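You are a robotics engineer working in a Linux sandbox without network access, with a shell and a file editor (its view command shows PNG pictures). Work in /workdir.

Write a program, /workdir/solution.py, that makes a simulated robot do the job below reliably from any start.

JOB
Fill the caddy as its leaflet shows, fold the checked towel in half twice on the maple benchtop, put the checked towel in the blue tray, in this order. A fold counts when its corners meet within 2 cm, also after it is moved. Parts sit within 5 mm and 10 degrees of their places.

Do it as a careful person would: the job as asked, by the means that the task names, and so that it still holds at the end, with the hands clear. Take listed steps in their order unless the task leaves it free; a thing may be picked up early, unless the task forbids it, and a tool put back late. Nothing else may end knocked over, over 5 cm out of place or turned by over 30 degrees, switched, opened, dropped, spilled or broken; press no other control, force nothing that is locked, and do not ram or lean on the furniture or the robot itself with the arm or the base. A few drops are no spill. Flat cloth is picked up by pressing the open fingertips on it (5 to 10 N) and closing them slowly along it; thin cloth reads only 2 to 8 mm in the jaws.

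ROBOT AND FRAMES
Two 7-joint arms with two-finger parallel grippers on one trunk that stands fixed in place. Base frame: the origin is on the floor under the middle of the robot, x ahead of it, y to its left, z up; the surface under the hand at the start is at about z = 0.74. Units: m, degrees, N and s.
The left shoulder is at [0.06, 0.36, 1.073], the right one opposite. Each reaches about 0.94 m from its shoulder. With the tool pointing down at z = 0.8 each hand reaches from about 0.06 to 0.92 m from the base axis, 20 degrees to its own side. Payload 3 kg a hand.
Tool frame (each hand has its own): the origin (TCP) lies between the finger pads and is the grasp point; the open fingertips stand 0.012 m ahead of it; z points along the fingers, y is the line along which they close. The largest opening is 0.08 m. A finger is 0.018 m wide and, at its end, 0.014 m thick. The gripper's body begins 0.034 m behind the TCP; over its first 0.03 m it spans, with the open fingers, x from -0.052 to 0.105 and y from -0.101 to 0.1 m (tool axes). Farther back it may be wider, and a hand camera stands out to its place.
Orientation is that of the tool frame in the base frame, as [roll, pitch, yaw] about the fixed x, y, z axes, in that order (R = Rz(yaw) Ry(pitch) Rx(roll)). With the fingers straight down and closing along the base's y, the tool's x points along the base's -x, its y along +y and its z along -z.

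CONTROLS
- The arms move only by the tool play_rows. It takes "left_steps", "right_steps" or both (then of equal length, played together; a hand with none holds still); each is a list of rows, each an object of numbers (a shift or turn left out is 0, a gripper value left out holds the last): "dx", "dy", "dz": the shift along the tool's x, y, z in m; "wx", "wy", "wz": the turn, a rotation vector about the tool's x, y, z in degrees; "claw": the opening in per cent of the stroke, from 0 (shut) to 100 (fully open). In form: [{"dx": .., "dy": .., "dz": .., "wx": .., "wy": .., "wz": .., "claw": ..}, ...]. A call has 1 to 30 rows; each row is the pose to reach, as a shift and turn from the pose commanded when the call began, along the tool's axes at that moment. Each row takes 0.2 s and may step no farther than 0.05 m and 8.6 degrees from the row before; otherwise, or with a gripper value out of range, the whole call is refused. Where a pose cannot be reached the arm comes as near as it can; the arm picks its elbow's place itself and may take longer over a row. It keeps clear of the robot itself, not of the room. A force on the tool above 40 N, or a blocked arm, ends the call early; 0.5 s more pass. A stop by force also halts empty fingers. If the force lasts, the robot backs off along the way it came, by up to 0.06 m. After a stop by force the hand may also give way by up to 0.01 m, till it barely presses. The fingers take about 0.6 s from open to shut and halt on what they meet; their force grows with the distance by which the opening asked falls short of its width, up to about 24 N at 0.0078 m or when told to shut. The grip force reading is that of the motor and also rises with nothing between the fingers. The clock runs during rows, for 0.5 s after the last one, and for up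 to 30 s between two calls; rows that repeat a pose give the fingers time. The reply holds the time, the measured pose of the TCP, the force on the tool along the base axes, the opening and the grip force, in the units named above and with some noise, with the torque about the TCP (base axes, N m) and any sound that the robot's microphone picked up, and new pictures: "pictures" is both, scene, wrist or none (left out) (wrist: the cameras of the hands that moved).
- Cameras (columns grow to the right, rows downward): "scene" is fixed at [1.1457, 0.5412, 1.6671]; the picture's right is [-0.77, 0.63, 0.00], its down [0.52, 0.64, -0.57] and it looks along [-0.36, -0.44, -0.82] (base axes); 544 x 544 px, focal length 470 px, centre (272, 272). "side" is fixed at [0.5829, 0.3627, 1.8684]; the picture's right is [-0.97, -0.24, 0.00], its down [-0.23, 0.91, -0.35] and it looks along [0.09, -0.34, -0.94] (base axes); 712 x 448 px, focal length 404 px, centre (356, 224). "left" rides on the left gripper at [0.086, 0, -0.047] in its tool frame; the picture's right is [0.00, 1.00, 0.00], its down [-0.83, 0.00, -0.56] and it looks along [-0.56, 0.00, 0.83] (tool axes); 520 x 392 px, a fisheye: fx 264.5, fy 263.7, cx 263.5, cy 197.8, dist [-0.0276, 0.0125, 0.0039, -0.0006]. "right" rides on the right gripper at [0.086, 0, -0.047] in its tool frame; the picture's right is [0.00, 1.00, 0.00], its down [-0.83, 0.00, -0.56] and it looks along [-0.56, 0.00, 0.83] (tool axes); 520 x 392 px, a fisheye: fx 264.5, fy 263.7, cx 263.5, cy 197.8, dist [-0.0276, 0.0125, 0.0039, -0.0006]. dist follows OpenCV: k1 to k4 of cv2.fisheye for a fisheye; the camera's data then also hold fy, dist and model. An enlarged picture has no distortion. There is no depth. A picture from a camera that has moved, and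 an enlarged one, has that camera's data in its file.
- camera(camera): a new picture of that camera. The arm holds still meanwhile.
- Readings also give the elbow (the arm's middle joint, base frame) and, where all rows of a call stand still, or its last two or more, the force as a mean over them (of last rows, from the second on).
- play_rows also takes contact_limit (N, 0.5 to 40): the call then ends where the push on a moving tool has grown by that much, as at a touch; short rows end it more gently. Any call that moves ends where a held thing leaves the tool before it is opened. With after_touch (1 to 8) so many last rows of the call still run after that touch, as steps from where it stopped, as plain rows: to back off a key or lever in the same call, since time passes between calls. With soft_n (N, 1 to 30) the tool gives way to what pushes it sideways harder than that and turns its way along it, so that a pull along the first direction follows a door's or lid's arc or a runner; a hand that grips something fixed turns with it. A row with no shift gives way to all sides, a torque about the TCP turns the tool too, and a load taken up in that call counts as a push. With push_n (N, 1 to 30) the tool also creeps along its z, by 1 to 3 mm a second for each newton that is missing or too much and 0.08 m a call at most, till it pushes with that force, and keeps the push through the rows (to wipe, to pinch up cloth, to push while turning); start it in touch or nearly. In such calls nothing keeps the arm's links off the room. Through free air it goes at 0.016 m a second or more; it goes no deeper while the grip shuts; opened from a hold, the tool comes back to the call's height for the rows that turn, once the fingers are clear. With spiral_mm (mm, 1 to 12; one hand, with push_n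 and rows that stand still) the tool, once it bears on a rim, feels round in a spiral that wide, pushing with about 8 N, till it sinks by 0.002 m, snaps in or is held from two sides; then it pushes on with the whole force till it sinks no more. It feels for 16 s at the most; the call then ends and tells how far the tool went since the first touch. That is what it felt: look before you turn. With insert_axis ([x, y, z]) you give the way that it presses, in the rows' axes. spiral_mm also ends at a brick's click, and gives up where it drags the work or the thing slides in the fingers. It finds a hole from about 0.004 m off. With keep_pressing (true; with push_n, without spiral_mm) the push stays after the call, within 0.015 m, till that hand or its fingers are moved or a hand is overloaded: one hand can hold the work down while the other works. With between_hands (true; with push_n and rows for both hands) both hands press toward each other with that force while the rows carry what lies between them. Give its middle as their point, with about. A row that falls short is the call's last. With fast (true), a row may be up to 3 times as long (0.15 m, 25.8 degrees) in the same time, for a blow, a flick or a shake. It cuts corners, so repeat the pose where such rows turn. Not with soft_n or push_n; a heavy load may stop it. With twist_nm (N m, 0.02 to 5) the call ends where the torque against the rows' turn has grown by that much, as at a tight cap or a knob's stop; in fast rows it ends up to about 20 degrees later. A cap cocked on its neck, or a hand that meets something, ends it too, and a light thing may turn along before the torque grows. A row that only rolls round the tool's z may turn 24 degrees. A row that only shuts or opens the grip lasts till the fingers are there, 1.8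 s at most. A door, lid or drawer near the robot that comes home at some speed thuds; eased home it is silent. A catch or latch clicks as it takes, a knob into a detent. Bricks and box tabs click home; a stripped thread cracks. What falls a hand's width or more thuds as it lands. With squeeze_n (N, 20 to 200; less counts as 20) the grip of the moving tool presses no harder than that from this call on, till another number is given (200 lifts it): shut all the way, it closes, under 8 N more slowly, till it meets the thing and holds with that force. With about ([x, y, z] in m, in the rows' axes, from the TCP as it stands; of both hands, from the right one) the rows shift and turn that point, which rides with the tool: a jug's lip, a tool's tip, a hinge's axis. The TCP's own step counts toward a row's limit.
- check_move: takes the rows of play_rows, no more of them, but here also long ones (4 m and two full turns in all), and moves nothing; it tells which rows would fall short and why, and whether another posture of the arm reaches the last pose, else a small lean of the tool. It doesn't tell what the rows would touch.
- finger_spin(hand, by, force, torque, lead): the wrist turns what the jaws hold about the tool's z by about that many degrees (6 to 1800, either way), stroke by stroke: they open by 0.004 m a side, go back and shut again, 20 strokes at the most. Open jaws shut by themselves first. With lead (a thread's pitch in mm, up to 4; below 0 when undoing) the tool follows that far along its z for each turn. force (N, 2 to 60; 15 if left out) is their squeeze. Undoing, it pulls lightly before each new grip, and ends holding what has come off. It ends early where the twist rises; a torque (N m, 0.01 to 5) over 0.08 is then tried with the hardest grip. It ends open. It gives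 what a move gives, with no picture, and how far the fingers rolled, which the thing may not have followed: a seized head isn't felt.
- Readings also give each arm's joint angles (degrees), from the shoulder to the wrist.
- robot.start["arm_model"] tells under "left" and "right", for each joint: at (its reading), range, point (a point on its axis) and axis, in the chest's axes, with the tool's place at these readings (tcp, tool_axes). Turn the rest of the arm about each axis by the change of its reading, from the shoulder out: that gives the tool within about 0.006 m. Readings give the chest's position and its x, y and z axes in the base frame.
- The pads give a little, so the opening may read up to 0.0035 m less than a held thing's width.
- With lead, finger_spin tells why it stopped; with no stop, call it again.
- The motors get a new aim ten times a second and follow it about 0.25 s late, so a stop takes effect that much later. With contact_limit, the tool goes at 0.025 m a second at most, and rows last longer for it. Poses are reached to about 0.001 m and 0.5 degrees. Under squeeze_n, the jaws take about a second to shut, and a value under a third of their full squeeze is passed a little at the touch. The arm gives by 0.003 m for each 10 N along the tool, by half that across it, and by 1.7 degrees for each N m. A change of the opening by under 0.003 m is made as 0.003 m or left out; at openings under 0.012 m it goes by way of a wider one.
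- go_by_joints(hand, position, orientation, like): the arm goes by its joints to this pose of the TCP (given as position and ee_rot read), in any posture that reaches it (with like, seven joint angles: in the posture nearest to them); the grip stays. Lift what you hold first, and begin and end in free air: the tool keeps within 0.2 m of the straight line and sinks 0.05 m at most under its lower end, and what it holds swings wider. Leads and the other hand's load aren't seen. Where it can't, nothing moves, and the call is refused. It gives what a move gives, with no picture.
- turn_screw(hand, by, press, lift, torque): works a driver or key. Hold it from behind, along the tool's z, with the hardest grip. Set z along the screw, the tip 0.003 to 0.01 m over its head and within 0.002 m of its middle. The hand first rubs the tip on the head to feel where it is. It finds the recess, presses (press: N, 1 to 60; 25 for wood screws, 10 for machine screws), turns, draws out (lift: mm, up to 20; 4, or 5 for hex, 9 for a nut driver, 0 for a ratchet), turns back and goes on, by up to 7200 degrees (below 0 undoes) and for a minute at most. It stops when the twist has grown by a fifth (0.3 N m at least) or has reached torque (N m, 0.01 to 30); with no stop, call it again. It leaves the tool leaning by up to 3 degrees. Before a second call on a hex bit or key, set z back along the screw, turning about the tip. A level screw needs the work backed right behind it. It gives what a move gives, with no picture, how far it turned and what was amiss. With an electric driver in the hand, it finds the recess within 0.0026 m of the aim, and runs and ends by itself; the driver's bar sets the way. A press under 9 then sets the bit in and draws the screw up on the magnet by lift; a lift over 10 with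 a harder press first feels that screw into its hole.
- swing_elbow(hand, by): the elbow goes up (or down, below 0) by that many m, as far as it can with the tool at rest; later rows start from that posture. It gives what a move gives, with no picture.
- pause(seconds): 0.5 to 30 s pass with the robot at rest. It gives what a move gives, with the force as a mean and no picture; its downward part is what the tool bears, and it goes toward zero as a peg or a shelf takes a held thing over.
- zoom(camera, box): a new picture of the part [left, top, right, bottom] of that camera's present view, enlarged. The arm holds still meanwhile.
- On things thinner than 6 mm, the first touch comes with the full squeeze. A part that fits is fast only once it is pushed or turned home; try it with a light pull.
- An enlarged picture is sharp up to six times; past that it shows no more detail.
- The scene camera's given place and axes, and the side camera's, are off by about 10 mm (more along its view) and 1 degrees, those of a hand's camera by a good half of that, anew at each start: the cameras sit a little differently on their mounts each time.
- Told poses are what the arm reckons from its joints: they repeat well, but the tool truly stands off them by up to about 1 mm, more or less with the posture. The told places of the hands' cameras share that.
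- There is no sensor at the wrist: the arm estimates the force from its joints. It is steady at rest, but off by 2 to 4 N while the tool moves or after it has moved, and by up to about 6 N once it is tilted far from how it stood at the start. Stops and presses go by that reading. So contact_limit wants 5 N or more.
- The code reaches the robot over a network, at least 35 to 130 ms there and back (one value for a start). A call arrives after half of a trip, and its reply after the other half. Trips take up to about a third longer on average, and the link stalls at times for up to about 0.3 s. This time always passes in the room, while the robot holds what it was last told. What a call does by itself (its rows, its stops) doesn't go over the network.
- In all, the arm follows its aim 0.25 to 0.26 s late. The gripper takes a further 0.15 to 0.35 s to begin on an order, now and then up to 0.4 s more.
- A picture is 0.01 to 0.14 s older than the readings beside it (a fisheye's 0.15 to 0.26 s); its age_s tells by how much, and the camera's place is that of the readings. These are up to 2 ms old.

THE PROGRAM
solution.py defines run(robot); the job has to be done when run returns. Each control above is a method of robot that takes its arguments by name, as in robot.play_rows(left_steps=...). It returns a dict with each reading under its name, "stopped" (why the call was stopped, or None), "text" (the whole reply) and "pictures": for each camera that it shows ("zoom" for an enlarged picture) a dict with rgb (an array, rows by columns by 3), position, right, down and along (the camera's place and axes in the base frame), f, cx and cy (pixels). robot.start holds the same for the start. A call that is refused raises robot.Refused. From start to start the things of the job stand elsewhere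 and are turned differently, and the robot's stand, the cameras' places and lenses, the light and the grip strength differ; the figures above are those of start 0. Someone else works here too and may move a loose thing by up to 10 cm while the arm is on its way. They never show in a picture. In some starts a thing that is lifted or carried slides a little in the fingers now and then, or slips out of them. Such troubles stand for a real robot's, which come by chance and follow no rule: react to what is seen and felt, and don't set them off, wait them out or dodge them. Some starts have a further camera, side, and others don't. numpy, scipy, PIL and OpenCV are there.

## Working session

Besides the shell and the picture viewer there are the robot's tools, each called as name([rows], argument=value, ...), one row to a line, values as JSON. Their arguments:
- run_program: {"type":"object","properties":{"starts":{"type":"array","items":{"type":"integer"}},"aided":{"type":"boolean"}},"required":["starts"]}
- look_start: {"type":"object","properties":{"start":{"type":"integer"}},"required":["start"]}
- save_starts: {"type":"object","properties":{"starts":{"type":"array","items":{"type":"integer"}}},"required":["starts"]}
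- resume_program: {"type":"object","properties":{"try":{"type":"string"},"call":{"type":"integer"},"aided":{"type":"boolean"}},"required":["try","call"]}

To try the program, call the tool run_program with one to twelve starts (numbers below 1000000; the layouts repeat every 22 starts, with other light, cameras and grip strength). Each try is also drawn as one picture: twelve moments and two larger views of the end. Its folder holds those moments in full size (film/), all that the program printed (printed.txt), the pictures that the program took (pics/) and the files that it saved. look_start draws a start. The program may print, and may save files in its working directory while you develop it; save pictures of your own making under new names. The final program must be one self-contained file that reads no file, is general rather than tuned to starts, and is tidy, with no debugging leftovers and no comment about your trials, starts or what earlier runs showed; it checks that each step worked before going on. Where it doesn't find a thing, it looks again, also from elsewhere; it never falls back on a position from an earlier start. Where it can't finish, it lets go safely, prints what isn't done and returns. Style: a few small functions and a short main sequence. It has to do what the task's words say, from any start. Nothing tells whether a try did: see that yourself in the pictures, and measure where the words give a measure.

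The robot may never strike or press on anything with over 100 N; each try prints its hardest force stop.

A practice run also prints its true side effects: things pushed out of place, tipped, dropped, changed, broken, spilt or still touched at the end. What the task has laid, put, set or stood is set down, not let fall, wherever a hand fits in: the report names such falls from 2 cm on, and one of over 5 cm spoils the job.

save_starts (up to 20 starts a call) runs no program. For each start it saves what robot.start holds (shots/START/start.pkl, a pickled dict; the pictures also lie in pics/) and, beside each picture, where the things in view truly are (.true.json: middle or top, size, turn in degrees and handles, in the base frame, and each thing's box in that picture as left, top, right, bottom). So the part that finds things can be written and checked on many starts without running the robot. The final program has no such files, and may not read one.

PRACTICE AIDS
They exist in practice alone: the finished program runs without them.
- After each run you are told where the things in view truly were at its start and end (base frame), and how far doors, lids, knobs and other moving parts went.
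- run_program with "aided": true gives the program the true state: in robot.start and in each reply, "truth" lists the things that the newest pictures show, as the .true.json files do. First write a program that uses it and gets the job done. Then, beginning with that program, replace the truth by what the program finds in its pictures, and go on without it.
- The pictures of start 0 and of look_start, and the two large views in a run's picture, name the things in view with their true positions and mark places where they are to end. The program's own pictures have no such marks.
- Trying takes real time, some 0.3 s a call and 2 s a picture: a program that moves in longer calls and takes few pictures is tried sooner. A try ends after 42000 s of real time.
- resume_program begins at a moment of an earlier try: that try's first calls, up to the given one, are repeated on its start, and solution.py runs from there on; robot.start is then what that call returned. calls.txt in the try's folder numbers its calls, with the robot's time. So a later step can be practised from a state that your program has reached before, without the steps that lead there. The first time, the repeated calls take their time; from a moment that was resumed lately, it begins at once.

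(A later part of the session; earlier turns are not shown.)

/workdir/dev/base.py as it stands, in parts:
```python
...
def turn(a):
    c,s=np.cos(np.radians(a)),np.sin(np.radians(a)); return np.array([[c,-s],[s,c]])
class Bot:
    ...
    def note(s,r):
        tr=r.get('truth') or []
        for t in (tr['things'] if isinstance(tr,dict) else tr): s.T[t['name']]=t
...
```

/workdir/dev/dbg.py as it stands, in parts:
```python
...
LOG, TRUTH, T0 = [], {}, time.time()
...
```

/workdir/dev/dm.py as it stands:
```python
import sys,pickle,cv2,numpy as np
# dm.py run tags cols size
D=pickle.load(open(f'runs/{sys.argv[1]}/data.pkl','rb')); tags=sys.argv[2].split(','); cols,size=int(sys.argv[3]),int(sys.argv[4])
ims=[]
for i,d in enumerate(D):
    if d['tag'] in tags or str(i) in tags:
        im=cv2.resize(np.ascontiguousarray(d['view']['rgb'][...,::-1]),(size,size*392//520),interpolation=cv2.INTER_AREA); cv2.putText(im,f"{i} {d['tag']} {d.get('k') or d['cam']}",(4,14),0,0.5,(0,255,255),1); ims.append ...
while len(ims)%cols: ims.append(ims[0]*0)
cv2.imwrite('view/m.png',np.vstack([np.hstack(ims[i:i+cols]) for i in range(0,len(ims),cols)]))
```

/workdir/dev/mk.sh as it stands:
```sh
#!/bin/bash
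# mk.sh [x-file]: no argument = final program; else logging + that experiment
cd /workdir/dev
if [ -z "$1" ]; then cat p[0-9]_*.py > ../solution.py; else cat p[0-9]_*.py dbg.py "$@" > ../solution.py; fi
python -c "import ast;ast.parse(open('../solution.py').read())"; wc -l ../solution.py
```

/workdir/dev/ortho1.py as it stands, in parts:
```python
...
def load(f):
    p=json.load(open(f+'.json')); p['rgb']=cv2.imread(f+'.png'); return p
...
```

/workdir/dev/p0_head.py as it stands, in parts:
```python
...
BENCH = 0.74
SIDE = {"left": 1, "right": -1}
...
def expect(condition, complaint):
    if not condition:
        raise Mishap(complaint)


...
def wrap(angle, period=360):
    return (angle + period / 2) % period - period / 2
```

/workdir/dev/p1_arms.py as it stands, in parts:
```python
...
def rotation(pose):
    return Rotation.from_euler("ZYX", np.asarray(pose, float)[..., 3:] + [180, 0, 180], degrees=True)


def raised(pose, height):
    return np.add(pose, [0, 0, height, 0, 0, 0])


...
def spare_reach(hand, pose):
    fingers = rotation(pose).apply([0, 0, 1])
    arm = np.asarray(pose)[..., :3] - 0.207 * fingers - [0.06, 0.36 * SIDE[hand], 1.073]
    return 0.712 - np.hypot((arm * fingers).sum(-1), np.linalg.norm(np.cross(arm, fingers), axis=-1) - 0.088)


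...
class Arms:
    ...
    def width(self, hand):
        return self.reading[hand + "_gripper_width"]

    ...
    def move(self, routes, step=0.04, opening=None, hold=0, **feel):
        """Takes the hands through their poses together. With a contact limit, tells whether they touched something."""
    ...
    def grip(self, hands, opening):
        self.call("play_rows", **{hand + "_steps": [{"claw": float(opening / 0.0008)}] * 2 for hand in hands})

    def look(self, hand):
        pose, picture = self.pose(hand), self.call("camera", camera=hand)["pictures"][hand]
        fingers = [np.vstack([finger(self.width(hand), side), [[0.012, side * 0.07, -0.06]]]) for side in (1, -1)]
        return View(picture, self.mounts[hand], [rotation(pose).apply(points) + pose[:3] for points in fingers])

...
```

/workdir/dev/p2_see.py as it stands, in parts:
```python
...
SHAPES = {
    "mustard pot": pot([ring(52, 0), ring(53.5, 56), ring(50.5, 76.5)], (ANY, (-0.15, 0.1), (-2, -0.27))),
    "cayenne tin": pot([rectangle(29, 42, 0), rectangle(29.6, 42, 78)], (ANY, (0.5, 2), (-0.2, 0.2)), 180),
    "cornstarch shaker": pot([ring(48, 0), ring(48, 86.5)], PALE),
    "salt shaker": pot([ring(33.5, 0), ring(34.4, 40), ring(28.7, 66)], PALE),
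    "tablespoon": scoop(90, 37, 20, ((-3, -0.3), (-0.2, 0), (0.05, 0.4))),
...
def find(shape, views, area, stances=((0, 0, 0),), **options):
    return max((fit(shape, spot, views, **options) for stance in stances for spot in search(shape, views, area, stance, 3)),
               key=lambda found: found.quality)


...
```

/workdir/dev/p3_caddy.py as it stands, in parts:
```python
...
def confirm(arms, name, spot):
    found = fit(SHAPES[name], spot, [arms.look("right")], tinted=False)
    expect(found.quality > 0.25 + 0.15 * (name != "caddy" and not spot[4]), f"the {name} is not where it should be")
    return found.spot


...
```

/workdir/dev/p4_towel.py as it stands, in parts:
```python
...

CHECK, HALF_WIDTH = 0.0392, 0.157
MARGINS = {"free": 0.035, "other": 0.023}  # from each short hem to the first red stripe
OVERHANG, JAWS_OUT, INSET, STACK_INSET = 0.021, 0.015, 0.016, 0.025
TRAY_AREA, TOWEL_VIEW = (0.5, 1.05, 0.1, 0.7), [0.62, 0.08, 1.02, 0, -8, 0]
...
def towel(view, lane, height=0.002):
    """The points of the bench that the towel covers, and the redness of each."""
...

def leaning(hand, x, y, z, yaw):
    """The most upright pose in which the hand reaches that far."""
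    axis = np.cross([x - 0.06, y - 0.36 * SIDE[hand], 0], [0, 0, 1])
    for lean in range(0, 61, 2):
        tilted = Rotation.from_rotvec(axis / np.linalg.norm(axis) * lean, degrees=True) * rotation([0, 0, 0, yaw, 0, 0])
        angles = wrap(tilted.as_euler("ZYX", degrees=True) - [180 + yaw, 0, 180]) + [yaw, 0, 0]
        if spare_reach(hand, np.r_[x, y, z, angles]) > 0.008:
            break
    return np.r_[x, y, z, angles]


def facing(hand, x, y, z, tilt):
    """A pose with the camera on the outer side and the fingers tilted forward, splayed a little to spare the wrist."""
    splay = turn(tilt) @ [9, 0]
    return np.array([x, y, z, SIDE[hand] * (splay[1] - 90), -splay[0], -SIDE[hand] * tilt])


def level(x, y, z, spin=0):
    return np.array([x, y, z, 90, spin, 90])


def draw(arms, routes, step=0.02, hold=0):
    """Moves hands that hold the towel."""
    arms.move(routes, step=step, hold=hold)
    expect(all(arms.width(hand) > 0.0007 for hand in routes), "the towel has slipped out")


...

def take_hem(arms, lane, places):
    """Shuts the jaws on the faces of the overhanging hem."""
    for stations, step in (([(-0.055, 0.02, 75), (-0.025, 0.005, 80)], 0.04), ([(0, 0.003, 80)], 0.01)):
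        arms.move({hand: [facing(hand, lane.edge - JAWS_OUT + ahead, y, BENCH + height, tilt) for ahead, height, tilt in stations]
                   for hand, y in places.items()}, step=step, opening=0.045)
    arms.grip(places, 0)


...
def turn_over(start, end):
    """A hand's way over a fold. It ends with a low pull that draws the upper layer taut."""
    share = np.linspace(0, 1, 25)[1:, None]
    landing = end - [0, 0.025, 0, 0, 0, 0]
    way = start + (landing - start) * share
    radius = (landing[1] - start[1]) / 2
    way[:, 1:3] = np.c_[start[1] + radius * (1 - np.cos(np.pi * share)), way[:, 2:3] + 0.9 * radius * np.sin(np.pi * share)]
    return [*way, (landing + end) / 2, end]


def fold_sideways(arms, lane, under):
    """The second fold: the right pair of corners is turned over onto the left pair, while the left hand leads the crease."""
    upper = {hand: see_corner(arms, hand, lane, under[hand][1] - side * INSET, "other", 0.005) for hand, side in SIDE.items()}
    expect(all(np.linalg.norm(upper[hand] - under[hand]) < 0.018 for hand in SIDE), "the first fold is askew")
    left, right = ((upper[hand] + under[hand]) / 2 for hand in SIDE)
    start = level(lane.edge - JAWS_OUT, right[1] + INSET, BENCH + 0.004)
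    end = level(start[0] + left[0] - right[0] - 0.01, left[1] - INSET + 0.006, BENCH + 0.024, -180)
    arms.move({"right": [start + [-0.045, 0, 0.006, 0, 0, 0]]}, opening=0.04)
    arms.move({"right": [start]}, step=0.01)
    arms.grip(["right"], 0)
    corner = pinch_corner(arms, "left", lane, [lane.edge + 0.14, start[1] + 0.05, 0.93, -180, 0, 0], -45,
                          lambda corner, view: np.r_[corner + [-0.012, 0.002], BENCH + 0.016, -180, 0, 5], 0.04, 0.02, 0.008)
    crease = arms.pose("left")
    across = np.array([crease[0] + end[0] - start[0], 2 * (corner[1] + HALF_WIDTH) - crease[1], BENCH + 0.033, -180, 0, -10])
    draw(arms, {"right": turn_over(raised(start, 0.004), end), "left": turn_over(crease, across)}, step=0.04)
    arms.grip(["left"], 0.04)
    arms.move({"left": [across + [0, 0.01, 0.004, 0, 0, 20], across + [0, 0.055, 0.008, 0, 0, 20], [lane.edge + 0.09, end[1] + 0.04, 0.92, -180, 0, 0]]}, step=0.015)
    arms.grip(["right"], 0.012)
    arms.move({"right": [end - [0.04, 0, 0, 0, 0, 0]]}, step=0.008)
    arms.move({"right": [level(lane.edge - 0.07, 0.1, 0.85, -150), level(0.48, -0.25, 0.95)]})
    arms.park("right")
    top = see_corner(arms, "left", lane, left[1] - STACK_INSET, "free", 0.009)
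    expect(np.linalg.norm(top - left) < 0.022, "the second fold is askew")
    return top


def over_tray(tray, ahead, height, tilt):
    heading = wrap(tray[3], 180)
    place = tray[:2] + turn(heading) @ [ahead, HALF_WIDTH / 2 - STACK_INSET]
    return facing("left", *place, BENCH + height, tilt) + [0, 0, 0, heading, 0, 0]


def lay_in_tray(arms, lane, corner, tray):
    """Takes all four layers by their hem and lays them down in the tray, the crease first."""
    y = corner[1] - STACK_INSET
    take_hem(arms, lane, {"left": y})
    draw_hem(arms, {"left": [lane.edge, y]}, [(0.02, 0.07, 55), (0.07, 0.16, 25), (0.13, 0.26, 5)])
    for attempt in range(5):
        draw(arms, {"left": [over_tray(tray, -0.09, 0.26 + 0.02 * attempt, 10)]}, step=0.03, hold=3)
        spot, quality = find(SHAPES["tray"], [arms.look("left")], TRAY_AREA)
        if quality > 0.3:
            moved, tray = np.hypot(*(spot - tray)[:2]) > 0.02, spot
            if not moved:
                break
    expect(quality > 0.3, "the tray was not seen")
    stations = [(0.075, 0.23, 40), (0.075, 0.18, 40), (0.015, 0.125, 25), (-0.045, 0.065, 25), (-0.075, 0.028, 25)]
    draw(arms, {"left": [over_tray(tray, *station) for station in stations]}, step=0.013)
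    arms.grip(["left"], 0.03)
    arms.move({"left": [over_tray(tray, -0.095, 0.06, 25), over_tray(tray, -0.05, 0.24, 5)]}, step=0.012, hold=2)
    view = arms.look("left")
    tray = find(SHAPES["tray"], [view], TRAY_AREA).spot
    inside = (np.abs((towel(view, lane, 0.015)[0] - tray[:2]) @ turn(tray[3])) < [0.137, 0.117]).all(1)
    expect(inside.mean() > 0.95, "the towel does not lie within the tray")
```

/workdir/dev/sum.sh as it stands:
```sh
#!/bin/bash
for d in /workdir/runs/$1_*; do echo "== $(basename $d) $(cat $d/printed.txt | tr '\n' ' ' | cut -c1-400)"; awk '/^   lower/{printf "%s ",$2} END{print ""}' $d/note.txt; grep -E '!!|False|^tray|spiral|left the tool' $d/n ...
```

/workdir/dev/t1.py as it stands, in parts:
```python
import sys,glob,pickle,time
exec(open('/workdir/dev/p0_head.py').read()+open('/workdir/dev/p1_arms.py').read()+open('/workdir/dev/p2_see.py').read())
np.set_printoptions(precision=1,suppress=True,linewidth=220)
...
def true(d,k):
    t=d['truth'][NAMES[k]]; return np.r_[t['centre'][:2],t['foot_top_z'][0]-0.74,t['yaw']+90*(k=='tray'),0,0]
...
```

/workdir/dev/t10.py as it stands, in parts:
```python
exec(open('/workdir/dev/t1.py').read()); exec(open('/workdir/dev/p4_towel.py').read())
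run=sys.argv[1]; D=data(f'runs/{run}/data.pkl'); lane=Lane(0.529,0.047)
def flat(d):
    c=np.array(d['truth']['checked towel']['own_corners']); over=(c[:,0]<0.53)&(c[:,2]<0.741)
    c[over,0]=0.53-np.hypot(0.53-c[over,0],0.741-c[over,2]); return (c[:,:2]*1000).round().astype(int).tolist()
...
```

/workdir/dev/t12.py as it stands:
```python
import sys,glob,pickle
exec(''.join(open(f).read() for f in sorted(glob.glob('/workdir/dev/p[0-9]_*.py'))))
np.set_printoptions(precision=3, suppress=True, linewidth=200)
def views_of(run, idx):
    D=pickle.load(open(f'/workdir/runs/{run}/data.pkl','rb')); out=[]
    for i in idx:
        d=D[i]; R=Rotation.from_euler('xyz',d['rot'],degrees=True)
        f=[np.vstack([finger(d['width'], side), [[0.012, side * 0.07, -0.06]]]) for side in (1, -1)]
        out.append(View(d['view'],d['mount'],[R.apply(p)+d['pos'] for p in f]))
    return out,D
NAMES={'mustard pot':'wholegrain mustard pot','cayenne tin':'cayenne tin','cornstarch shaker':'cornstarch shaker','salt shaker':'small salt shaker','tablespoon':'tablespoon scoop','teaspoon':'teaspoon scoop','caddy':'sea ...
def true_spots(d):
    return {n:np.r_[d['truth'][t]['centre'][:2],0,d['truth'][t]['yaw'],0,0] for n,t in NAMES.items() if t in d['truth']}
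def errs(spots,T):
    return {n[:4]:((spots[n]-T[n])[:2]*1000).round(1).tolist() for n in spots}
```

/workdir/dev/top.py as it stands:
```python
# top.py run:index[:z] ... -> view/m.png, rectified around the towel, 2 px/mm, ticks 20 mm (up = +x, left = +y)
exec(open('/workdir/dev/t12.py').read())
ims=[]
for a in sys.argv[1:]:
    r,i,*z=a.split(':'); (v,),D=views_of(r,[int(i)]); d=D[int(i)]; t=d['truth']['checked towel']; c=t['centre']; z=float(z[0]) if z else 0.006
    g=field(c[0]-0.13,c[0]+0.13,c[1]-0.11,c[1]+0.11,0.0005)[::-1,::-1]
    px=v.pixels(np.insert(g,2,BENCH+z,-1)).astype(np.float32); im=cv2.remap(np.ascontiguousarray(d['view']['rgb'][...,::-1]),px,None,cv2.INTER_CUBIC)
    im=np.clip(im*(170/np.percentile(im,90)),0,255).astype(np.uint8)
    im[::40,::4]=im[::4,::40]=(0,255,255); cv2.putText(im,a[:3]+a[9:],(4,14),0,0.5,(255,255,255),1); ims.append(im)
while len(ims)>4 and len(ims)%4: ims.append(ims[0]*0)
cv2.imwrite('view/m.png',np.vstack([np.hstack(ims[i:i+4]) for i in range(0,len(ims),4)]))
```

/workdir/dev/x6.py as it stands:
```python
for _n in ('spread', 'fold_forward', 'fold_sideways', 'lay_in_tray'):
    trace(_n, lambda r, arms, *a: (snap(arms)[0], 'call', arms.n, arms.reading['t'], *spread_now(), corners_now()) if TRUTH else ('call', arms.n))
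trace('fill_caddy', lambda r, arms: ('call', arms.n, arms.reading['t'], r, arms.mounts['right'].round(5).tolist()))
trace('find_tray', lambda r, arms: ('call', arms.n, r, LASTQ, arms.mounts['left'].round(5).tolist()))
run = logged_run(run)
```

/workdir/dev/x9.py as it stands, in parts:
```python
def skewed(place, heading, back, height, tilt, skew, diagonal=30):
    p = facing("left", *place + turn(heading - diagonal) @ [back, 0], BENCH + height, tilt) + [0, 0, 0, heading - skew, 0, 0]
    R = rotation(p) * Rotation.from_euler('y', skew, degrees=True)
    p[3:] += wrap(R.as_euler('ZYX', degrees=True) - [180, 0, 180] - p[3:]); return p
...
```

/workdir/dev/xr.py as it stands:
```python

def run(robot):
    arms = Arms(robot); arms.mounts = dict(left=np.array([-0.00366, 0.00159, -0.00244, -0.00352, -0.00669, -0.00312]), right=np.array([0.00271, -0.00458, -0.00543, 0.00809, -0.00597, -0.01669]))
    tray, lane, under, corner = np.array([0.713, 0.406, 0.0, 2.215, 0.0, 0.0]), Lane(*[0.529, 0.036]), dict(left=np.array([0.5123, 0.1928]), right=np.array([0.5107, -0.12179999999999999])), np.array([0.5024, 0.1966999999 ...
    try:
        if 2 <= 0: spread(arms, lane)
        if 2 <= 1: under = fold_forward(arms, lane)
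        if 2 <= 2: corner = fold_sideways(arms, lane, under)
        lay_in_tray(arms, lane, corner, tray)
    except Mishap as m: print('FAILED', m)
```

```bash
cd /workdir; python - <<'E'
import json,glob
for s in range(22):
    for f in sorted(glob.glob(f'shots/{s}/pics/*scene*.true.json')):
        t=json.load(open(f)); t=t['things'] if isinstance(t,dict) else t
        for x in t:
            if x['name']=='blue tray': print(s,x['centre'],x['yaw'],x['size'])
E
python dev/top.py 060_start120:57:0.008 063_start120:4:0.008 051_start1:27:0.008
```

```text
0 [0.786, 0.396, 0.75] -85.0 [0.235, 0.275, 0.02]
3 [0.817, 0.377, 0.75] -87.0 [0.235, 0.275, 0.02]
4 [0.745, 0.35, 0.75] -94.0 [0.235, 0.275, 0.02]
5 [0.749, 0.403, 0.75] -82.0 [0.235, 0.275, 0.02]
6 [0.865, 0.4, 0.75] -75.0 [0.235, 0.275, 0.02]
10 [0.713, 0.406, 0.75] -87.0 [0.235, 0.275, 0.02]
11 [0.792, 0.397, 0.75] -76.0 [0.235, 0.275, 0.02]
12 [0.806, 0.405, 0.75] -85.0 [0.235, 0.275, 0.02]
13 [0.725, 0.405, 0.75] -101.0 [0.235, 0.275, 0.02]
14 [0.738, 0.392, 0.75] -99.0 [0.235, 0.275, 0.02]
15 [0.839, 0.357, 0.75] -95.0 [0.235, 0.275, 0.02]
19 [0.731, 0.391, 0.75] -117.0 [0.235, 0.275, 0.02]
21 [0.832, 0.353, 0.75] -80.0 [0.235, 0.275, 0.02]
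```

View /workdir/view/m.png

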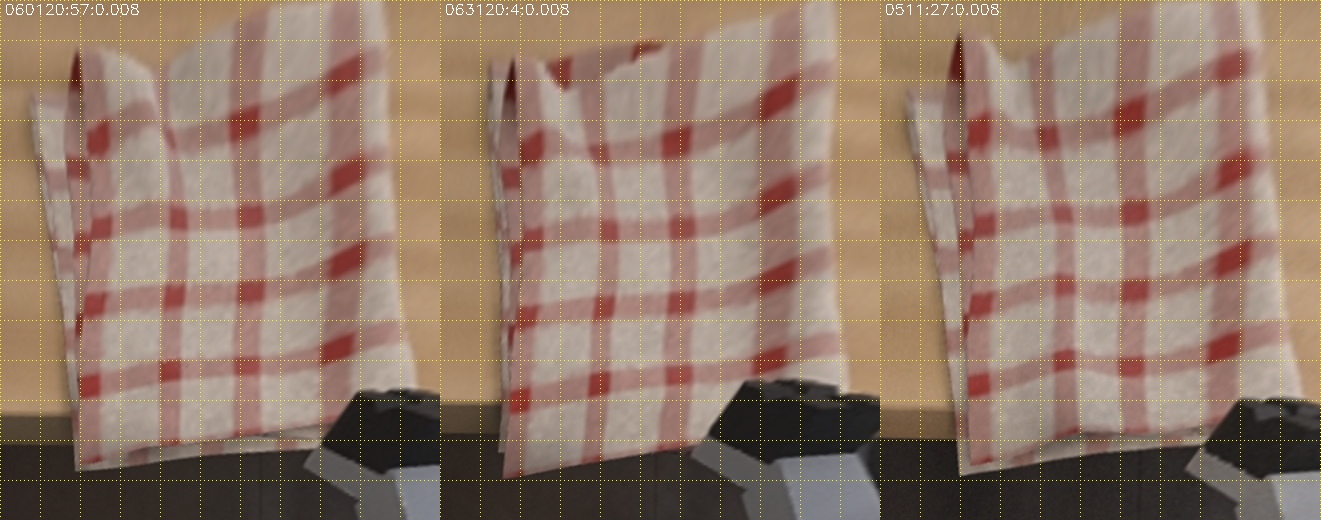

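```bash
cd /workdir; python - <<'E'
import re
s=open('dev/p4_towel.py').read()
old=s[s.index('def leaning('):s.index('def level(')]
new='''def leaning(hand, x, y, z, yaw):
    """The most upright pose in which the hand reaches that far."""
    axis = np.cross([x - 0.06, y - 0.36 * SIDE[hand], 0], [0, 0, 1])
    for lean in range(0, 61, 2):
        tilt = Rotation.from_rotvec(axis / np.linalg.norm(axis) * lean, degrees=True)
        pose = pose_of([x, y, z], tilt * rotation([0, 0, 0, yaw, 0, 0]), yaw)
        if spare_reach(hand, pose) > 0.008:
            break
    return pose


def facing(hand, x, y, z, tilt, skew=0, heading=0):
    """A pose for holding a hem: camera outward, fingers a little splayed, tilted about a line that may be skewed."""
    yaw, splay = heading - SIDE[hand] * (90 + skew), Rotation.from_euler("y", 9 + skew, degrees=True)
    return pose_of([x, y, z], rotation([0, 0, 0, yaw, 0, -SIDE[hand] * tilt]) * splay, yaw)


'''
s=s.replace(old,new)
old=s[s.index('def over_tray('):]
new='''def take_stack(arms, lane, y):
    """Lifts all four layers by their corner, along their diagonal, so that they hang flat.

    The corner is first bent up in loose jaws, as it will be when it is let go, so that the layers end flush."""
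    enclose_hem(arms, lane, {"left": y}, 0.012)
    arms.move({"left": [facing("left", lane.edge - 0.012, y + 0.002, BENCH + 0.011, 55, DIAGONAL),
                        facing("left", lane.edge - 0.007, y + 0.001, BENCH + 0.018, 30, DIAGONAL)]})
    arms.grip(["left"], 0)
    draw(arms, {"left": [facing("left", *turn(-DIAGONAL) @ [ahead, 0] + [lane.edge, y], BENCH + height, tilt, DIAGONAL)
                         for ahead, height, tilt in ((0.02, 0.07, 25), (0.08, 0.17, 20), (0.15, 0.28, 10))]})


def over_tray(tray, ahead, height, tilt, skew=DIAGONAL):
    """A pose over the diagonal that the towel will have in the tray, told from the place of its held corner."""
    heading = wrap(tray[3], 180)
    place = turn(-DIAGONAL) @ [ahead, 0] + [-0.072, HALF_WIDTH / 2 - STACK_INSET]
    return facing("left", *tray[:2] + turn(heading) @ place, BENCH + height, tilt, skew, heading)


def lay_in_tray(arms, lane, tray):
    """Lays the hanging towel down in the tray, its lowest corner first."""
    for attempt in range(5):
        draw(arms, {"left": [over_tray(tray, 0.12, 0.27 + 0.02 * attempt, 22)]}, step=0.03, hold=3)
        spot, quality = find(SHAPES["tray"], [arms.look("left")], TRAY_AREA)
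        if quality > 0.3:
            moved, tray = np.hypot(*(spot - tray)[:2]) > 0.02, spot
            if not moved:
                break
    expect(quality > 0.3, "the tray was not seen")
    stations = [(0.17, 0.25, 30), (0.17, 0.2, 30), (0.1, 0.14, 25), (0.035, 0.07, 25, 15), (0, 0.028, 25, 0)]
    draw(arms, {"left": [over_tray(tray, *station) for station in stations]}, step=0.013)
    arms.grip(["left"], 0.03)
    arms.move({"left": [over_tray(tray, -0.02, 0.06, 25, 0), over_tray(tray, 0.03, 0.24, 5, 0)]}, step=0.012, hold=2)
    view = arms.look("left")
    tray = find(SHAPES["tray"], [view], TRAY_AREA).spot
    inside = (np.abs((towel(view, lane, 0.015)[0] - tray[:2]) @ turn(tray[3])) < [0.137, 0.117]).all(1)
    expect(inside.mean() > 0.95, "the towel does not lie within the tray")


'''
s=s.replace(old,new)
s=s.replace('''def take_hem(arms, lane, places):
    """Shuts the jaws on the faces of the overhanging hem."""''','''def enclose_hem(arms, lane, places, opening):
    """Brings the jaws to the faces of the overhanging hem."""''').replace("    arms.grip(places, 0)\n","    arms.grip(places, opening)\n").replace("    take_hem(arms, lane, places)","    enclose_hem(arms, lane, places, 0)")
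s=s.replace("CHECK, HALF_WIDTH = 0.0392, 0.157","CHECK, HALF_WIDTH, DIAGONAL = 0.0392, 0.157, 30")
s=s.replace("landing = end - [0, 0.025, 0, 0, 0, 0]","landing = end - [0, 0.012, 0, 0, 0, 0]")
s=s.replace("right[0] - 0.01, left[1] - INSET + 0.006","right[0] - 0.005, left[1] - INSET + 0.005")
open('dev/p4_towel.py','w').write(s)
s=open('dev/p1_arms.py').read()
s=s.replace('''def raised(''','''def pose_of(position, turned, yaw):
    """The pose with that rotation, its yaw counted near the given one."""
    return np.r_[position, wrap(turned.as_euler("ZYX", degrees=True) - [180 + yaw, 0, 180]) + [yaw, 0, 0]]


def raised(''')
open('dev/p1_arms.py','w').write(s)
s=open('dev/p5_main.py').read()
s=s.replace("        lay_in_tray(arms, lane, corner, tray)\n","        take_stack(arms, lane, corner[1] - STACK_INSET)\n        lay_in_tray(arms, lane, tray)\n")
open('dev/p5_main.py','w').write(s)
s=open('dev/res.py').read()
s=s.replace("        lay_in_tray(arms, lane, corner, tray)\n","        take_stack(arms, lane, corner[1] - STACK_INSET)\n        lay_in_tray(arms, lane, tray)\n")
open('dev/res.py','w').write(s)
s=open('dev/x6.py').read()
s=s.replace("'fold_sideways', 'lay_in_tray'","'fold_sideways', 'take_stack', 'lay_in_tray'")
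open('dev/x6.py','w').write(s)
E
cat > dev/t14.py <<'E'
exec(open('/workdir/dev/t12.py').read())
for t in ([0.865,0.4,0,15],[0.713,0.406,0,3],[0.731,0.391,0,-27],[0.839,0.357,0,-5],[0.9,0.45,0,15]):
    t=np.array(t+[0,0.]); print(t[:4],[round(float(spare_reach('left',over_tray(t,*s))),3) for s in [(0.12,0.27,22),(0.12,0.35,22),(0.17, 0.25, 30), (0.17, 0.2, 30), (0.1, 0.14, 25), (0.035, 0.07, 25, 15), (0, 0.028, 25, 0),(0.03,0.24,5,0)]])
print(facing('left',0.5,0.1,0.8,80),facing('right',0.5,0.1,0.8,80),facing('right',0.5,0.1,0.8,20),facing('left',0.5,0.1,0.8,0))
V,D=views_of('064_start120',[0,2,4,8,10,16])
for v in V: print(find(SHAPES['tray'],[v],TRAY_AREA))
E
python dev/t14.py
```

```text
[ 0.865  0.4    0.    15.   ] [0.042, 0.03, 0.01, 0.01, 0.065, 0.106, 0.127, 0.049]
[0.713 0.406 0.    3.   ] [0.211, 0.198, 0.18, 0.179, 0.228, 0.257, 0.266, 0.198]
[  0.731   0.391   0.    -27.   ] [0.221, 0.21, 0.2, 0.196, 0.222, 0.225, 0.214, 0.17]
[ 0.839  0.357  0.    -5.   ] [0.092, 0.082, 0.062, 0.061, 0.108, 0.136, 0.145, 0.075]
[ 0.9   0.45  0.   15.  ] [0.008, -0.002, -0.023, -0.024, 0.031, 0.069, 0.089, 0.011]
[  0.5     0.1     0.8   -81.135  -1.557 -80.121] [ 0.5    0.1    0.8   81.135 -1.557 80.121] [ 0.5    0.1    0.8   86.899 -8.453 20.229] [  0.5   0.1   0.8 -90.   -9.    0. ]
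Find(spot=array([0.715, 0.413, 0.   , 2.195, 0.   , 0.   ]), quality=np.float64(0.9614035087719298))
Find(spot=array([0.713, 0.406, 0.   , 2.153, 0.   , 0.   ]), quality=np.float64(0.8259109311740891))
Find(spot=array([0.713, 0.408, 0.   , 2.228, 0.   , 0.   ]), quality=np.float64(0.8918918918918919))
Find(spot=array([0.713, 0.406, 0.   , 2.183, 0.   , 0.   ]), quality=np.float64(0.8380566801619433))
Find(spot=array([0.711, 0.407, 0.   , 1.954, 0.   , 0.   ]), quality=np.float64(0.8903508771929824))
Find(spot=array([0.714, 0.407, 0.   , 2.154, 0.   , 0.   ]), quality=np.float64(0.799163179916318))
```

```bash
cd /workdir; sed -i 's/\[(0.17, 0.25, 30), (0.17, 0.2, 30)/[(0.165, 0.25, 35), (0.165, 0.2, 35)/' dev/p4_towel.py
cat > dev/x10.py <<'E'
_grip = Arms.grip
def _g(self, hands, opening):
    import sys
    who = sys._getframe(1).f_code.co_name
    if who == 'take_stack': self.look('left'); note('   before', len(LOG) - 1, np.round(np.array(TRUTH['checked towel']['own_corners']) * 1000).tolist())
    _grip(self, hands, opening)
    if who in ('take_stack', 'enclose_hem'): self.look('left'); note('   after', len(LOG) - 1, np.round(np.array(TRUTH['checked towel']['own_corners']) * 1000).tolist(), self.width('left'))
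Arms.grip = _g
E
python dev/res.py 060_start120 2 x10.py
```

```text
1048 ../solution.py
   fill_caddy call 104 210.5 [  0.854  -
   find_tray call 113 [0.713 0.406 0.   
   spread 45 call 145 298.1 pairs [255, 
   fold_forward 52 call 165 337.2 pairs 
   fold_sideways 58 call 191 398.6 pairs
   lay_in_tray 61 call 203 426.2 pairs [
```

resume_program(try="060_start120", call=165, aided=true)

```text
start 120: the program ran to its end; ended at 428 s after 43 calls; force stops 0; side effects: none; picture: runs/065_start120/film.png
truly, at the start (base frame, m): seasoning caddy middle [0.854, -0.351, 0.753], turned -99.0 degrees; wholegrain mustard pot middle [0.697, -0.291, 0.778], turned -103.0 degrees; cayenne tin middle [0.721, -0.172, 0.779], turned -51.0 degrees; cornstarch shaker middle [0.711, -0.374, 0.783], turned -102.0 degrees; small salt shaker middle [0.793, -0.12, 0.774], turned -110.0 degrees; tablespoon scoop middle [0.61, -0.28, 0.75], turned -79.0 degrees; teaspoon scoop middle [0.629, -0.079, 0.748], turned -57.0 degrees; checked towel middle [0.767, 0.066, 0.745], its own corners [[0.588, 0.21, 0.744], [0.809, 0.107, 0.763], [0.916, -0.11, 0.741], [0.9, 0.207, 0.741]], 65% lying open; maple benchtop top [0.93, 0.0, 0.74], turned -90.0 degrees; linen tray top [0.713, 0.406, 0.744], turned -87.0 degrees; blue tray middle [0.713, 0.406, 0.75], turned -87.0 degrees
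truly, at the end (base frame, m): seasoning caddy middle [0.854, -0.351, 0.753], turned -99.0 degrees; wholegrain mustard pot middle [0.897, -0.266, 0.784], turned -81.0 degrees; cayenne tin middle [0.886, -0.33, 0.785], turned 81.0 degrees; cornstarch shaker middle [0.878, -0.391, 0.789], turned -102.0 degrees; small salt shaker middle [0.868, -0.454, 0.78], turned -108.0 degrees; tablespoon scoop middle [0.825, -0.281, 0.756], turned -98.0 degrees; teaspoon scoop middle [0.805, -0.405, 0.754], turned -98.0 degrees; checked towel middle [0.707, 0.405, 0.748], its own corners [[0.609, 0.48, 0.748], [0.617, 0.479, 0.748], [0.618, 0.475, 0.746], [0.618, 0.468, 0.745]], 27% lying open; maple benchtop top [0.93, 0.0, 0.74], turned -90.0 degrees; linen tray top [0.713, 0.406, 0.744], turned -87.0 degrees; blue tray middle [0.713, 0.406, 0.75], turned -87.0 degrees
real 716 sim 427.6
```

```bash
cd /workdir; cut -c1-220 runs/065_start120/note.txt
```

```text
2 look 0 left ['see_corner', 'fold_sideways']
   front_corner [507.1 198.3] [[508, -121, 741], [514, -114, 741], [507, 200, 741], [512, 193, 741]]
4 look 1 right ['see_corner', 'fold_sideways']
   front_corner [ 512.4 -120.7] [[508, -121, 741], [514, -114, 741], [507, 200, 741], [512, 193, 741]]
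9 look 2 left ['pinch_corner', 'fold_sideways']
   outermost [ 701. -110.] [[508, -121, 743], [514, -115, 744], [507, 200, 741], [512, 193, 741]]
11 look 3 left ['pinch_corner', 'fold_sideways']
   outermost [ 702. -111.] [[509, -122, 743], [514, -115, 744], [507, 200, 741], [512, 193, 741]]
13 357.5 ['pinch', 'pinch_corner'] stopped in row 5 (left hand): the force on the tool changed by as much as was asked; the commanded pose now li 
14 361.2 ['pinch', 'pinch_corner']  
   pinch True [   0.69    -0.109    0.756 -180.       0.       5.   ] 0.0019
   draw 373.0 0.0019 0.0025
25 look 4 left ['see_corner', 'fold_sideways']
   front_corner [498.8 203.9] [[496, 197, 741], [503, 194, 741], [507, 200, 741], [511, 193, 741]]
   fold_sideways 5 call 26 396.5 pairs [8, 9, 17, 7, 12, 10] top 0.762 [[496, 197, 741], [503, 194, 741], [507, 200, 741], [511, 193, 741]]
30 look 6 left ['_g', 'enclose_hem']
   after 6 [[495.0, 206.0, 743.0], [503.0, 201.0, 742.0], [507.0, 201.0, 739.0], [512.0, 193.0, 738.0]] 0.0121
32 look 7 left ['_g', 'take_stack']
   before 7 [[515.0, 196.0, 785.0], [519.0, 194.0, 775.0], [520.0, 195.0, 769.0], [520.0, 190.0, 761.0]]
34 look 8 left ['_g', 'take_stack']
   after 8 [[523.0, 190.0, 787.0], [521.0, 193.0, 774.0], [523.0, 192.0, 769.0], [523.0, 188.0, 764.0]] 0.0043
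   draw 410.5 0.0043 0.0127
   take_stack 9 call 36 410.5 pairs [11, 7, 22, 5, 16, 11] top 1.044 [[666, 110, 1044], [662, 114, 1034], [662, 114, 1029], [661, 111, 1023]]
   draw 414.0 0.0043 0.0127
38 look 10 left ['lay_in_tray', 'run']
   seen 10 [[748, 412, 1038], [745, 414, 1026], [746, 414, 1021], [746, 411, 1015]]
   draw 420.6 0.0043 0.0127
42 look 11 left ['lay_in_tray', 'run']
   seen 11 [[609, 480, 748], [617, 479, 748], [618, 475, 746], [618, 468, 745]]
   lay_in_tray 12 call 43 427.6 pairs [8, 7, 15, 5, 10, 11] top 0.763 [[609, 480, 748], [617, 479, 748], [618, 475, 746], [618, 468, 745]]
```

```bash
cd /workdir; python dev/top.py 065_start120:4:0.008 065_start120:11:0.010; cp view/m.png view/a.png; python dev/dm.py 065_start120 6,7,8,10 4 390; python - <<'E'
import cv2,numpy as np
a,b=cv2.imread('view/a.png'),cv2.imread('view/m.png'); a=np.pad(a,((0,0),(0,b.shape[1]-a.shape[1]),(0,0))); cv2.imwrite('view/m.png',np.vstack([a,b]))
E
```

```text
(no output)
```

View /workdir/view/m.png

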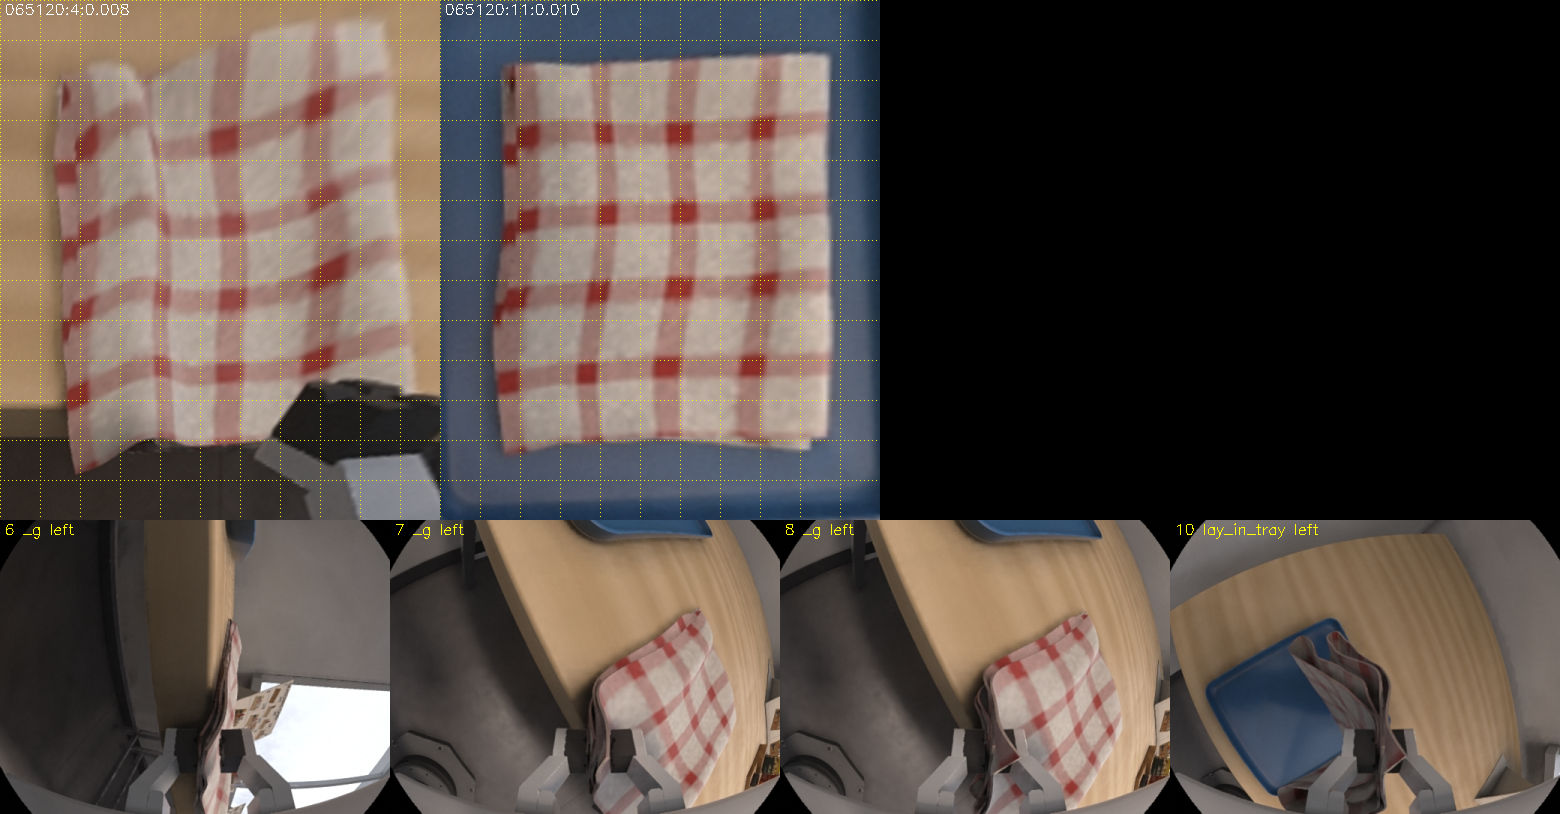

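```bash
cd /workdir
sed -i 's/right\[0\] - 0.005, left\[1\] - INSET + 0.005/right[0] - 0.001, left[1] - INSET + 0.003/' dev/p4_towel.py
sed -i 's/found.quality > 0.25 + 0.15 \* (name/found.quality > 0.33 + 0.17 * (name/' dev/p3_caddy.py
dev/mk.sh x6.py
```

```text
1029 ../solution.py
```

run_program(starts=[114,131,147,151], aided=true)

```text
start 114: the program ran to its end; ended at 328 s after 163 calls; force stops 0; side effects: none; picture: runs/066_start114/film.png
truly, at the start (base frame, m): seasoning caddy middle [0.836, -0.271, 0.753], turned -96.0 degrees; wholegrain mustard pot middle [0.702, -0.275, 0.778], turned -77.0 degrees; cayenne tin middle [0.716, -0.082, 0.779], turned -62.0 degrees; cornstarch shaker middle [0.694, -0.387, 0.783], turned -89.0 degrees; small salt shaker middle [0.63, -0.093, 0.774], turned -111.0 degrees; tablespoon scoop middle [0.604, -0.325, 0.75], turned -93.0 degrees; teaspoon scoop middle [0.629, -0.172, 0.748], turned -95.0 degrees; checked towel middle [0.767, 0.066, 0.745], its own corners [[0.588, 0.21, 0.744], [0.809, 0.107, 0.763], [0.916, -0.11, 0.741], [0.9, 0.207, 0.741]], 65% lying open; maple benchtop top [0.93, 0.0, 0.74], turned -90.0 degrees; linen tray top [0.745, 0.35, 0.744], turned -94.0 degrees; blue tray middle [0.745, 0.35, 0.75], turned -94.0 degrees
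truly, at the end (base frame, m): seasoning caddy middle [0.836, -0.271, 0.753], turned -96.0 degrees; wholegrain mustard pot middle [0.876, -0.185, 0.784], turned -93.0 degrees; cayenne tin middle [0.87, -0.249, 0.785], turned 84.0 degrees; cornstarch shaker middle [0.863, -0.309, 0.789], turned -84.0 degrees; small salt shaker middle [0.855, -0.375, 0.78], turned -107.0 degrees; tablespoon scoop middle [0.805, -0.202, 0.756], turned -96.0 degrees; teaspoon scoop middle [0.791, -0.329, 0.754], turned -96.0 degrees; checked towel middle [0.754, 0.067, 0.744], its own corners [[0.549, 0.154, 0.741], [0.798, 0.121, 0.76], [0.916, -0.111, 0.741], [0.809, 0.212, 0.741]], 58% lying open; maple benchtop top [0.93, 0.0, 0.74], turned -90.0 degrees; linen tray top [0.745, 0.35, 0.744], turned -94.0 degrees; blue tray middle [0.745, 0.35, 0.75], turned -94.0 degrees
Stopped: the towel could not be pinched. Not done: fold the towel twice, put the towel in the tray.
real 530 sim 328.3

start 131: the program ran to its end; ended at 323 s after 160 calls; force stops 0; side effects: none; picture: runs/066_start131/film.png
truly, at the start (base frame, m): seasoning caddy middle [0.855, -0.286, 0.753], turned -109.0 degrees; wholegrain mustard pot middle [0.699, -0.292, 0.778], turned -82.0 degrees; cayenne tin middle [0.721, -0.097, 0.779], turned -70.0 degrees; cornstarch shaker middle [0.67, -0.397, 0.783], turned -105.0 degrees; small salt shaker middle [0.631, -0.078, 0.774], turned -85.0 degrees; tablespoon scoop middle [0.594, -0.344, 0.75], turned -107.0 degrees; teaspoon scoop middle [0.64, -0.155, 0.748], turned -91.0 degrees; checked towel middle [0.767, 0.066, 0.745], its own corners [[0.588, 0.21, 0.744], [0.809, 0.107, 0.763], [0.916, -0.11, 0.741], [0.9, 0.207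, 0.741]], 65% lying open; maple benchtop top [0.93, 0.0, 0.74], turned -90.0 degrees; linen tray top [0.832, 0.353, 0.744], turned -80.0 degrees; blue tray middle [0.832, 0.353, 0.75], turned -80.0 degrees
truly, at the end (base frame, m): seasoning caddy middle [0.855, -0.286, 0.753], turned -109.0 degrees; wholegrain mustard pot middle [0.913, -0.21, 0.784], turned -90.0 degrees; cayenne tin middle [0.892, -0.271, 0.785], turned 71.0 degrees; cornstarch shaker middle [0.872, -0.33, 0.789], turned -103.0 degrees; small salt shaker middle [0.851, -0.39, 0.78], turned -83.0 degrees; tablespoon scoop middle [0.839, -0.212, 0.756], turned -108.0 degrees; teaspoon scoop middle [0.796, -0.332, 0.754], turned -109.0 degrees; checked towel middle [0.753, 0.062, 0.747], its own corners [[0.546, 0.121, 0.741], [0.8, 0.105, 0.774], [0.916, -0.111, 0.741], [0.816, 0.233, 0.741]], 56% lying open; maple benchtop top [0.93, 0.0, 0.74], turned -90.0 degrees; linen tray top [0.832, 0.353, 0.744], turned -80.0 degrees; blue tray middle [0.832, 0.353, 0.75], turned -80.0 degrees
Stopped: the towel could not be pinched. Not done: fold the towel twice, put the towel in the tray.
real 548 sim 323.4

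start 147: the program ran to its end; ended at 375 s after 177 calls; force stops 0; side effects: none; picture: runs/066_start147/film.png
truly, at the start (base frame, m): seasoning caddy middle [0.836, -0.264, 0.753], turned -86.0 degrees; wholegrain mustard pot middle [0.709, -0.299, 0.778], turned -79.0 degrees; cayenne tin middle [0.7, -0.066, 0.779], turned -85.0 degrees; cornstarch shaker middle [0.793, -0.467, 0.783], turned -64.0 degrees; small salt shaker middle [0.681, -0.205, 0.774], turned -93.0 degrees; tablespoon scoop middle [0.623, -0.301, 0.75], turned -79.0 degrees; teaspoon scoop middle [0.586, -0.069, 0.748], turned -112.0 degrees; checked towel middle [0.767, 0.066, 0.745], its own corners [[0.588, 0.21, 0.744], [0.809, 0.107, 0.763], [0.916, -0.11, 0.741], [0.9, 0.207, 0.741]], 65% lying open; maple benchtop top [0.93, 0.0, 0.74], turned -90.0 degrees; linen tray top [0.839, 0.357, 0.744], turned -95.0 degrees
truly, at the end (base frame, m): seasoning caddy middle [0.836, -0.264, 0.753], turned -86.0 degrees; wholegrain mustard pot middle [0.859, -0.171, 0.784], turned -74.0 degrees; cayenne tin middle [0.864, -0.237, 0.785], turned 94.0 degrees; cornstarch shaker middle [0.87, -0.297, 0.789], turned -69.0 degrees; small salt shaker middle [0.875, -0.36, 0.78], turned -88.0 degrees; tablespoon scoop middle [0.793, -0.204, 0.756], turned -85.0 degrees; teaspoon scoop middle [0.803, -0.33, 0.754], turned -85.0 degrees; checked towel middle [0.754, 0.063, 0.746], its own corners [[0.556, 0.132, 0.741], [0.803, 0.103, 0.774], [0.916, -0.112, 0.741], [0.807, 0.23, 0.741]], 57% lying open; maple benchtop top [0.93, 0.0, 0.74], turned -90.0 degrees; linen tray top [0.839, 0.357, 0.744], turned -95.0 degrees; blue tray middle [0.839, 0.357, 0.75],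 turned -95.0 degrees
Looking again: the mustard pot is not where it should be.
Stopped: the towel could not be pinched. Not done: fold the towel twice, put the towel in the tray.
real 571 sim 374.9

start 151: the program ran to its end; ended at 318 s after 163 calls; force stops 0; side effects: none; picture: runs/066_start151/film.png
truly, at the start (base frame, m): seasoning caddy middle [0.85, -0.266, 0.753], turned -93.0 degrees; wholegrain mustard pot middle [0.712, -0.295, 0.778], turned -80.0 degrees; cayenne tin middle [0.715, -0.047, 0.779], turned -79.0 degrees; cornstarch shaker middle [0.774, -0.456, 0.783], turned -119.0 degrees; small salt shaker middle [0.722, -0.211, 0.774], turned -109.0 degrees; tablespoon scoop middle [0.595, -0.321, 0.75], turned -104.0 degrees; teaspoon scoop middle [0.583, -0.145, 0.748], turned -92.0 degrees; checked towel middle [0.767, 0.066, 0.745], its own corners [[0.588, 0.21, 0.744], [0.809, 0.107, 0.763], [0.916, -0.11, 0.741], [0.9, 0.207, 0.741]], 65% lying open; maple benchtop top [0.93, 0.0, 0.74], turned -90.0 degrees; linen tray top [0.731, 0.391, 0.744], turned -117.0 degrees; blue tray middle [0.731, 0.391, 0.75], turned -117.0 degrees
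truly, at the end (base frame, m): seasoning caddy middle [0.85, -0.266, 0.753], turned -93.0 degrees; wholegrain mustard pot middle [0.886, -0.178, 0.784], turned -74.0 degrees; cayenne tin middle [0.881, -0.242, 0.785], turned 86.0 degrees; cornstarch shaker middle [0.878, -0.302, 0.789], turned -122.0 degrees; small salt shaker middle [0.874, -0.366, 0.78], turned -112.0 degrees; tablespoon scoop middle [0.814, -0.201, 0.756], turned -93.0 degrees; teaspoon scoop middle [0.807, -0.325, 0.754], turned -93.0 degrees; checked towel middle [0.753, 0.07, 0.744], its own corners [[0.568, 0.219, 0.75], [0.799, 0.123, 0.755], [0.916, -0.111, 0.741], [0.799, 0.223, 0.741]], 60% lying open; maple benchtop top [0.93, 0.0, 0.74], turned -90.0 degrees; linen tray top [0.731, 0.391, 0.744], turned -117.0 degrees; blue tray middle [0.731, 0.391, 0.75], turned -117.0 degrees; seasoning leaflet middle [1.093, -0.174, 0.873], turned -82.0 degrees
Stopped: the towel could not be pinched. Not done: fold the towel twice, put the towel in the tray.
real 513 sim 317.8
```

```bash
cd /workdir; dev/sum.sh 066; grep -H -E "^   (fold_forward|fold_sideways|lay_in_tray|spread|take_stack) " runs/066*/note.txt | cut -c6-200
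```

```text
== 066_start114 Stopped: the towel could not be pinched. Not done: fold the towel twice, put the towel in the tray. real 530 sim 328.3 
-0.1 4.7 -0.4 20.8 4.9 0.3 5.0 -0.1 4.7 -0.1 6.1 -0.1 7.2 
   pinch False [   0.839    0.177    0.753 -159.197   -4.977   -3.356] 0.0
   pinch False [   0.84     0.173    0.753 -160.159   -5.019   -3.292] 0.0
   pinch False [   0.844    0.162    0.753 -162.805   -8.565   -5.18 ] 0.0
   pinch False [   0.847    0.152    0.753 -165.348  -10.485   -5.869] 0.0
   !! spread the towel could not be pinched
surveys: 3
== 066_start131 Stopped: the towel could not be pinched. Not done: fold the towel twice, put the towel in the tray. real 548 sim 323.4 
-0.3 5.8 0.3 5.6 0.4 5.1 0.7 5.9 -0.4 5.9 -0.3 7.2 
   pinch False [   0.839    0.186    0.753 -157.306   -4.903   -3.463] 0.0
   pinch False [   0.843    0.178    0.753 -159.31    -6.661   -4.441] 0.0
   pinch False [   0.844    0.17     0.753 -161.371   -6.776   -4.262] 0.0
   pinch False [   0.845    0.164    0.753 -162.561   -8.555   -5.197] 0.0
   !! spread the towel could not be pinched
surveys: 3
== 066_start147 Looking again: the mustard pot is not where it should be. Stopped: the towel could not be pinched. Not done: fold the towel twice, put the towel in the tray. real 571 sim 374.9 
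0.1 4.1 -1.0 4.3 -0.6 4.8 0.0 5.1 0.0 9.3 0.8 6.5 
   !! confirm the mustard pot is not where it should be
   pinch False [   0.828    0.189    0.753 -154.948   -1.584   -1.221] 0.0
   pinch False [   0.826    0.182    0.753 -156.317   -1.603   -1.196] 0.0
   pinch False [   0.828    0.172    0.753 -158.759   -3.28    -2.291] 0.0
   pinch False [   0.832    0.162    0.753 -161.556   -5.046   -3.251] 0.0
   !! spread the towel could not be pinched
surveys: 5
== 066_start151 Stopped: the towel could not be pinched. Not done: fold the towel twice, put the towel in the tray. real 513 sim 317.8 
-0.2 5.1 0.1 5.0 -0.3 4.7 -0.4 4.4 0.0 5.1 0.5 6.2 
   pinch False [   0.831    0.186    0.753 -156.251   -3.22    -2.375] 0.0
   pinch False [   0.834    0.175    0.753 -159.054   -3.304   -2.256] 0.0
   pinch False [   0.836    0.167    0.753 -161.217   -5.05    -3.245] 0.0
   pinch False [   0.837    0.162    0.753 -162.419   -5.101   -3.164] 0.0
   !! spread the towel could not be pinched
surveys: 3
```

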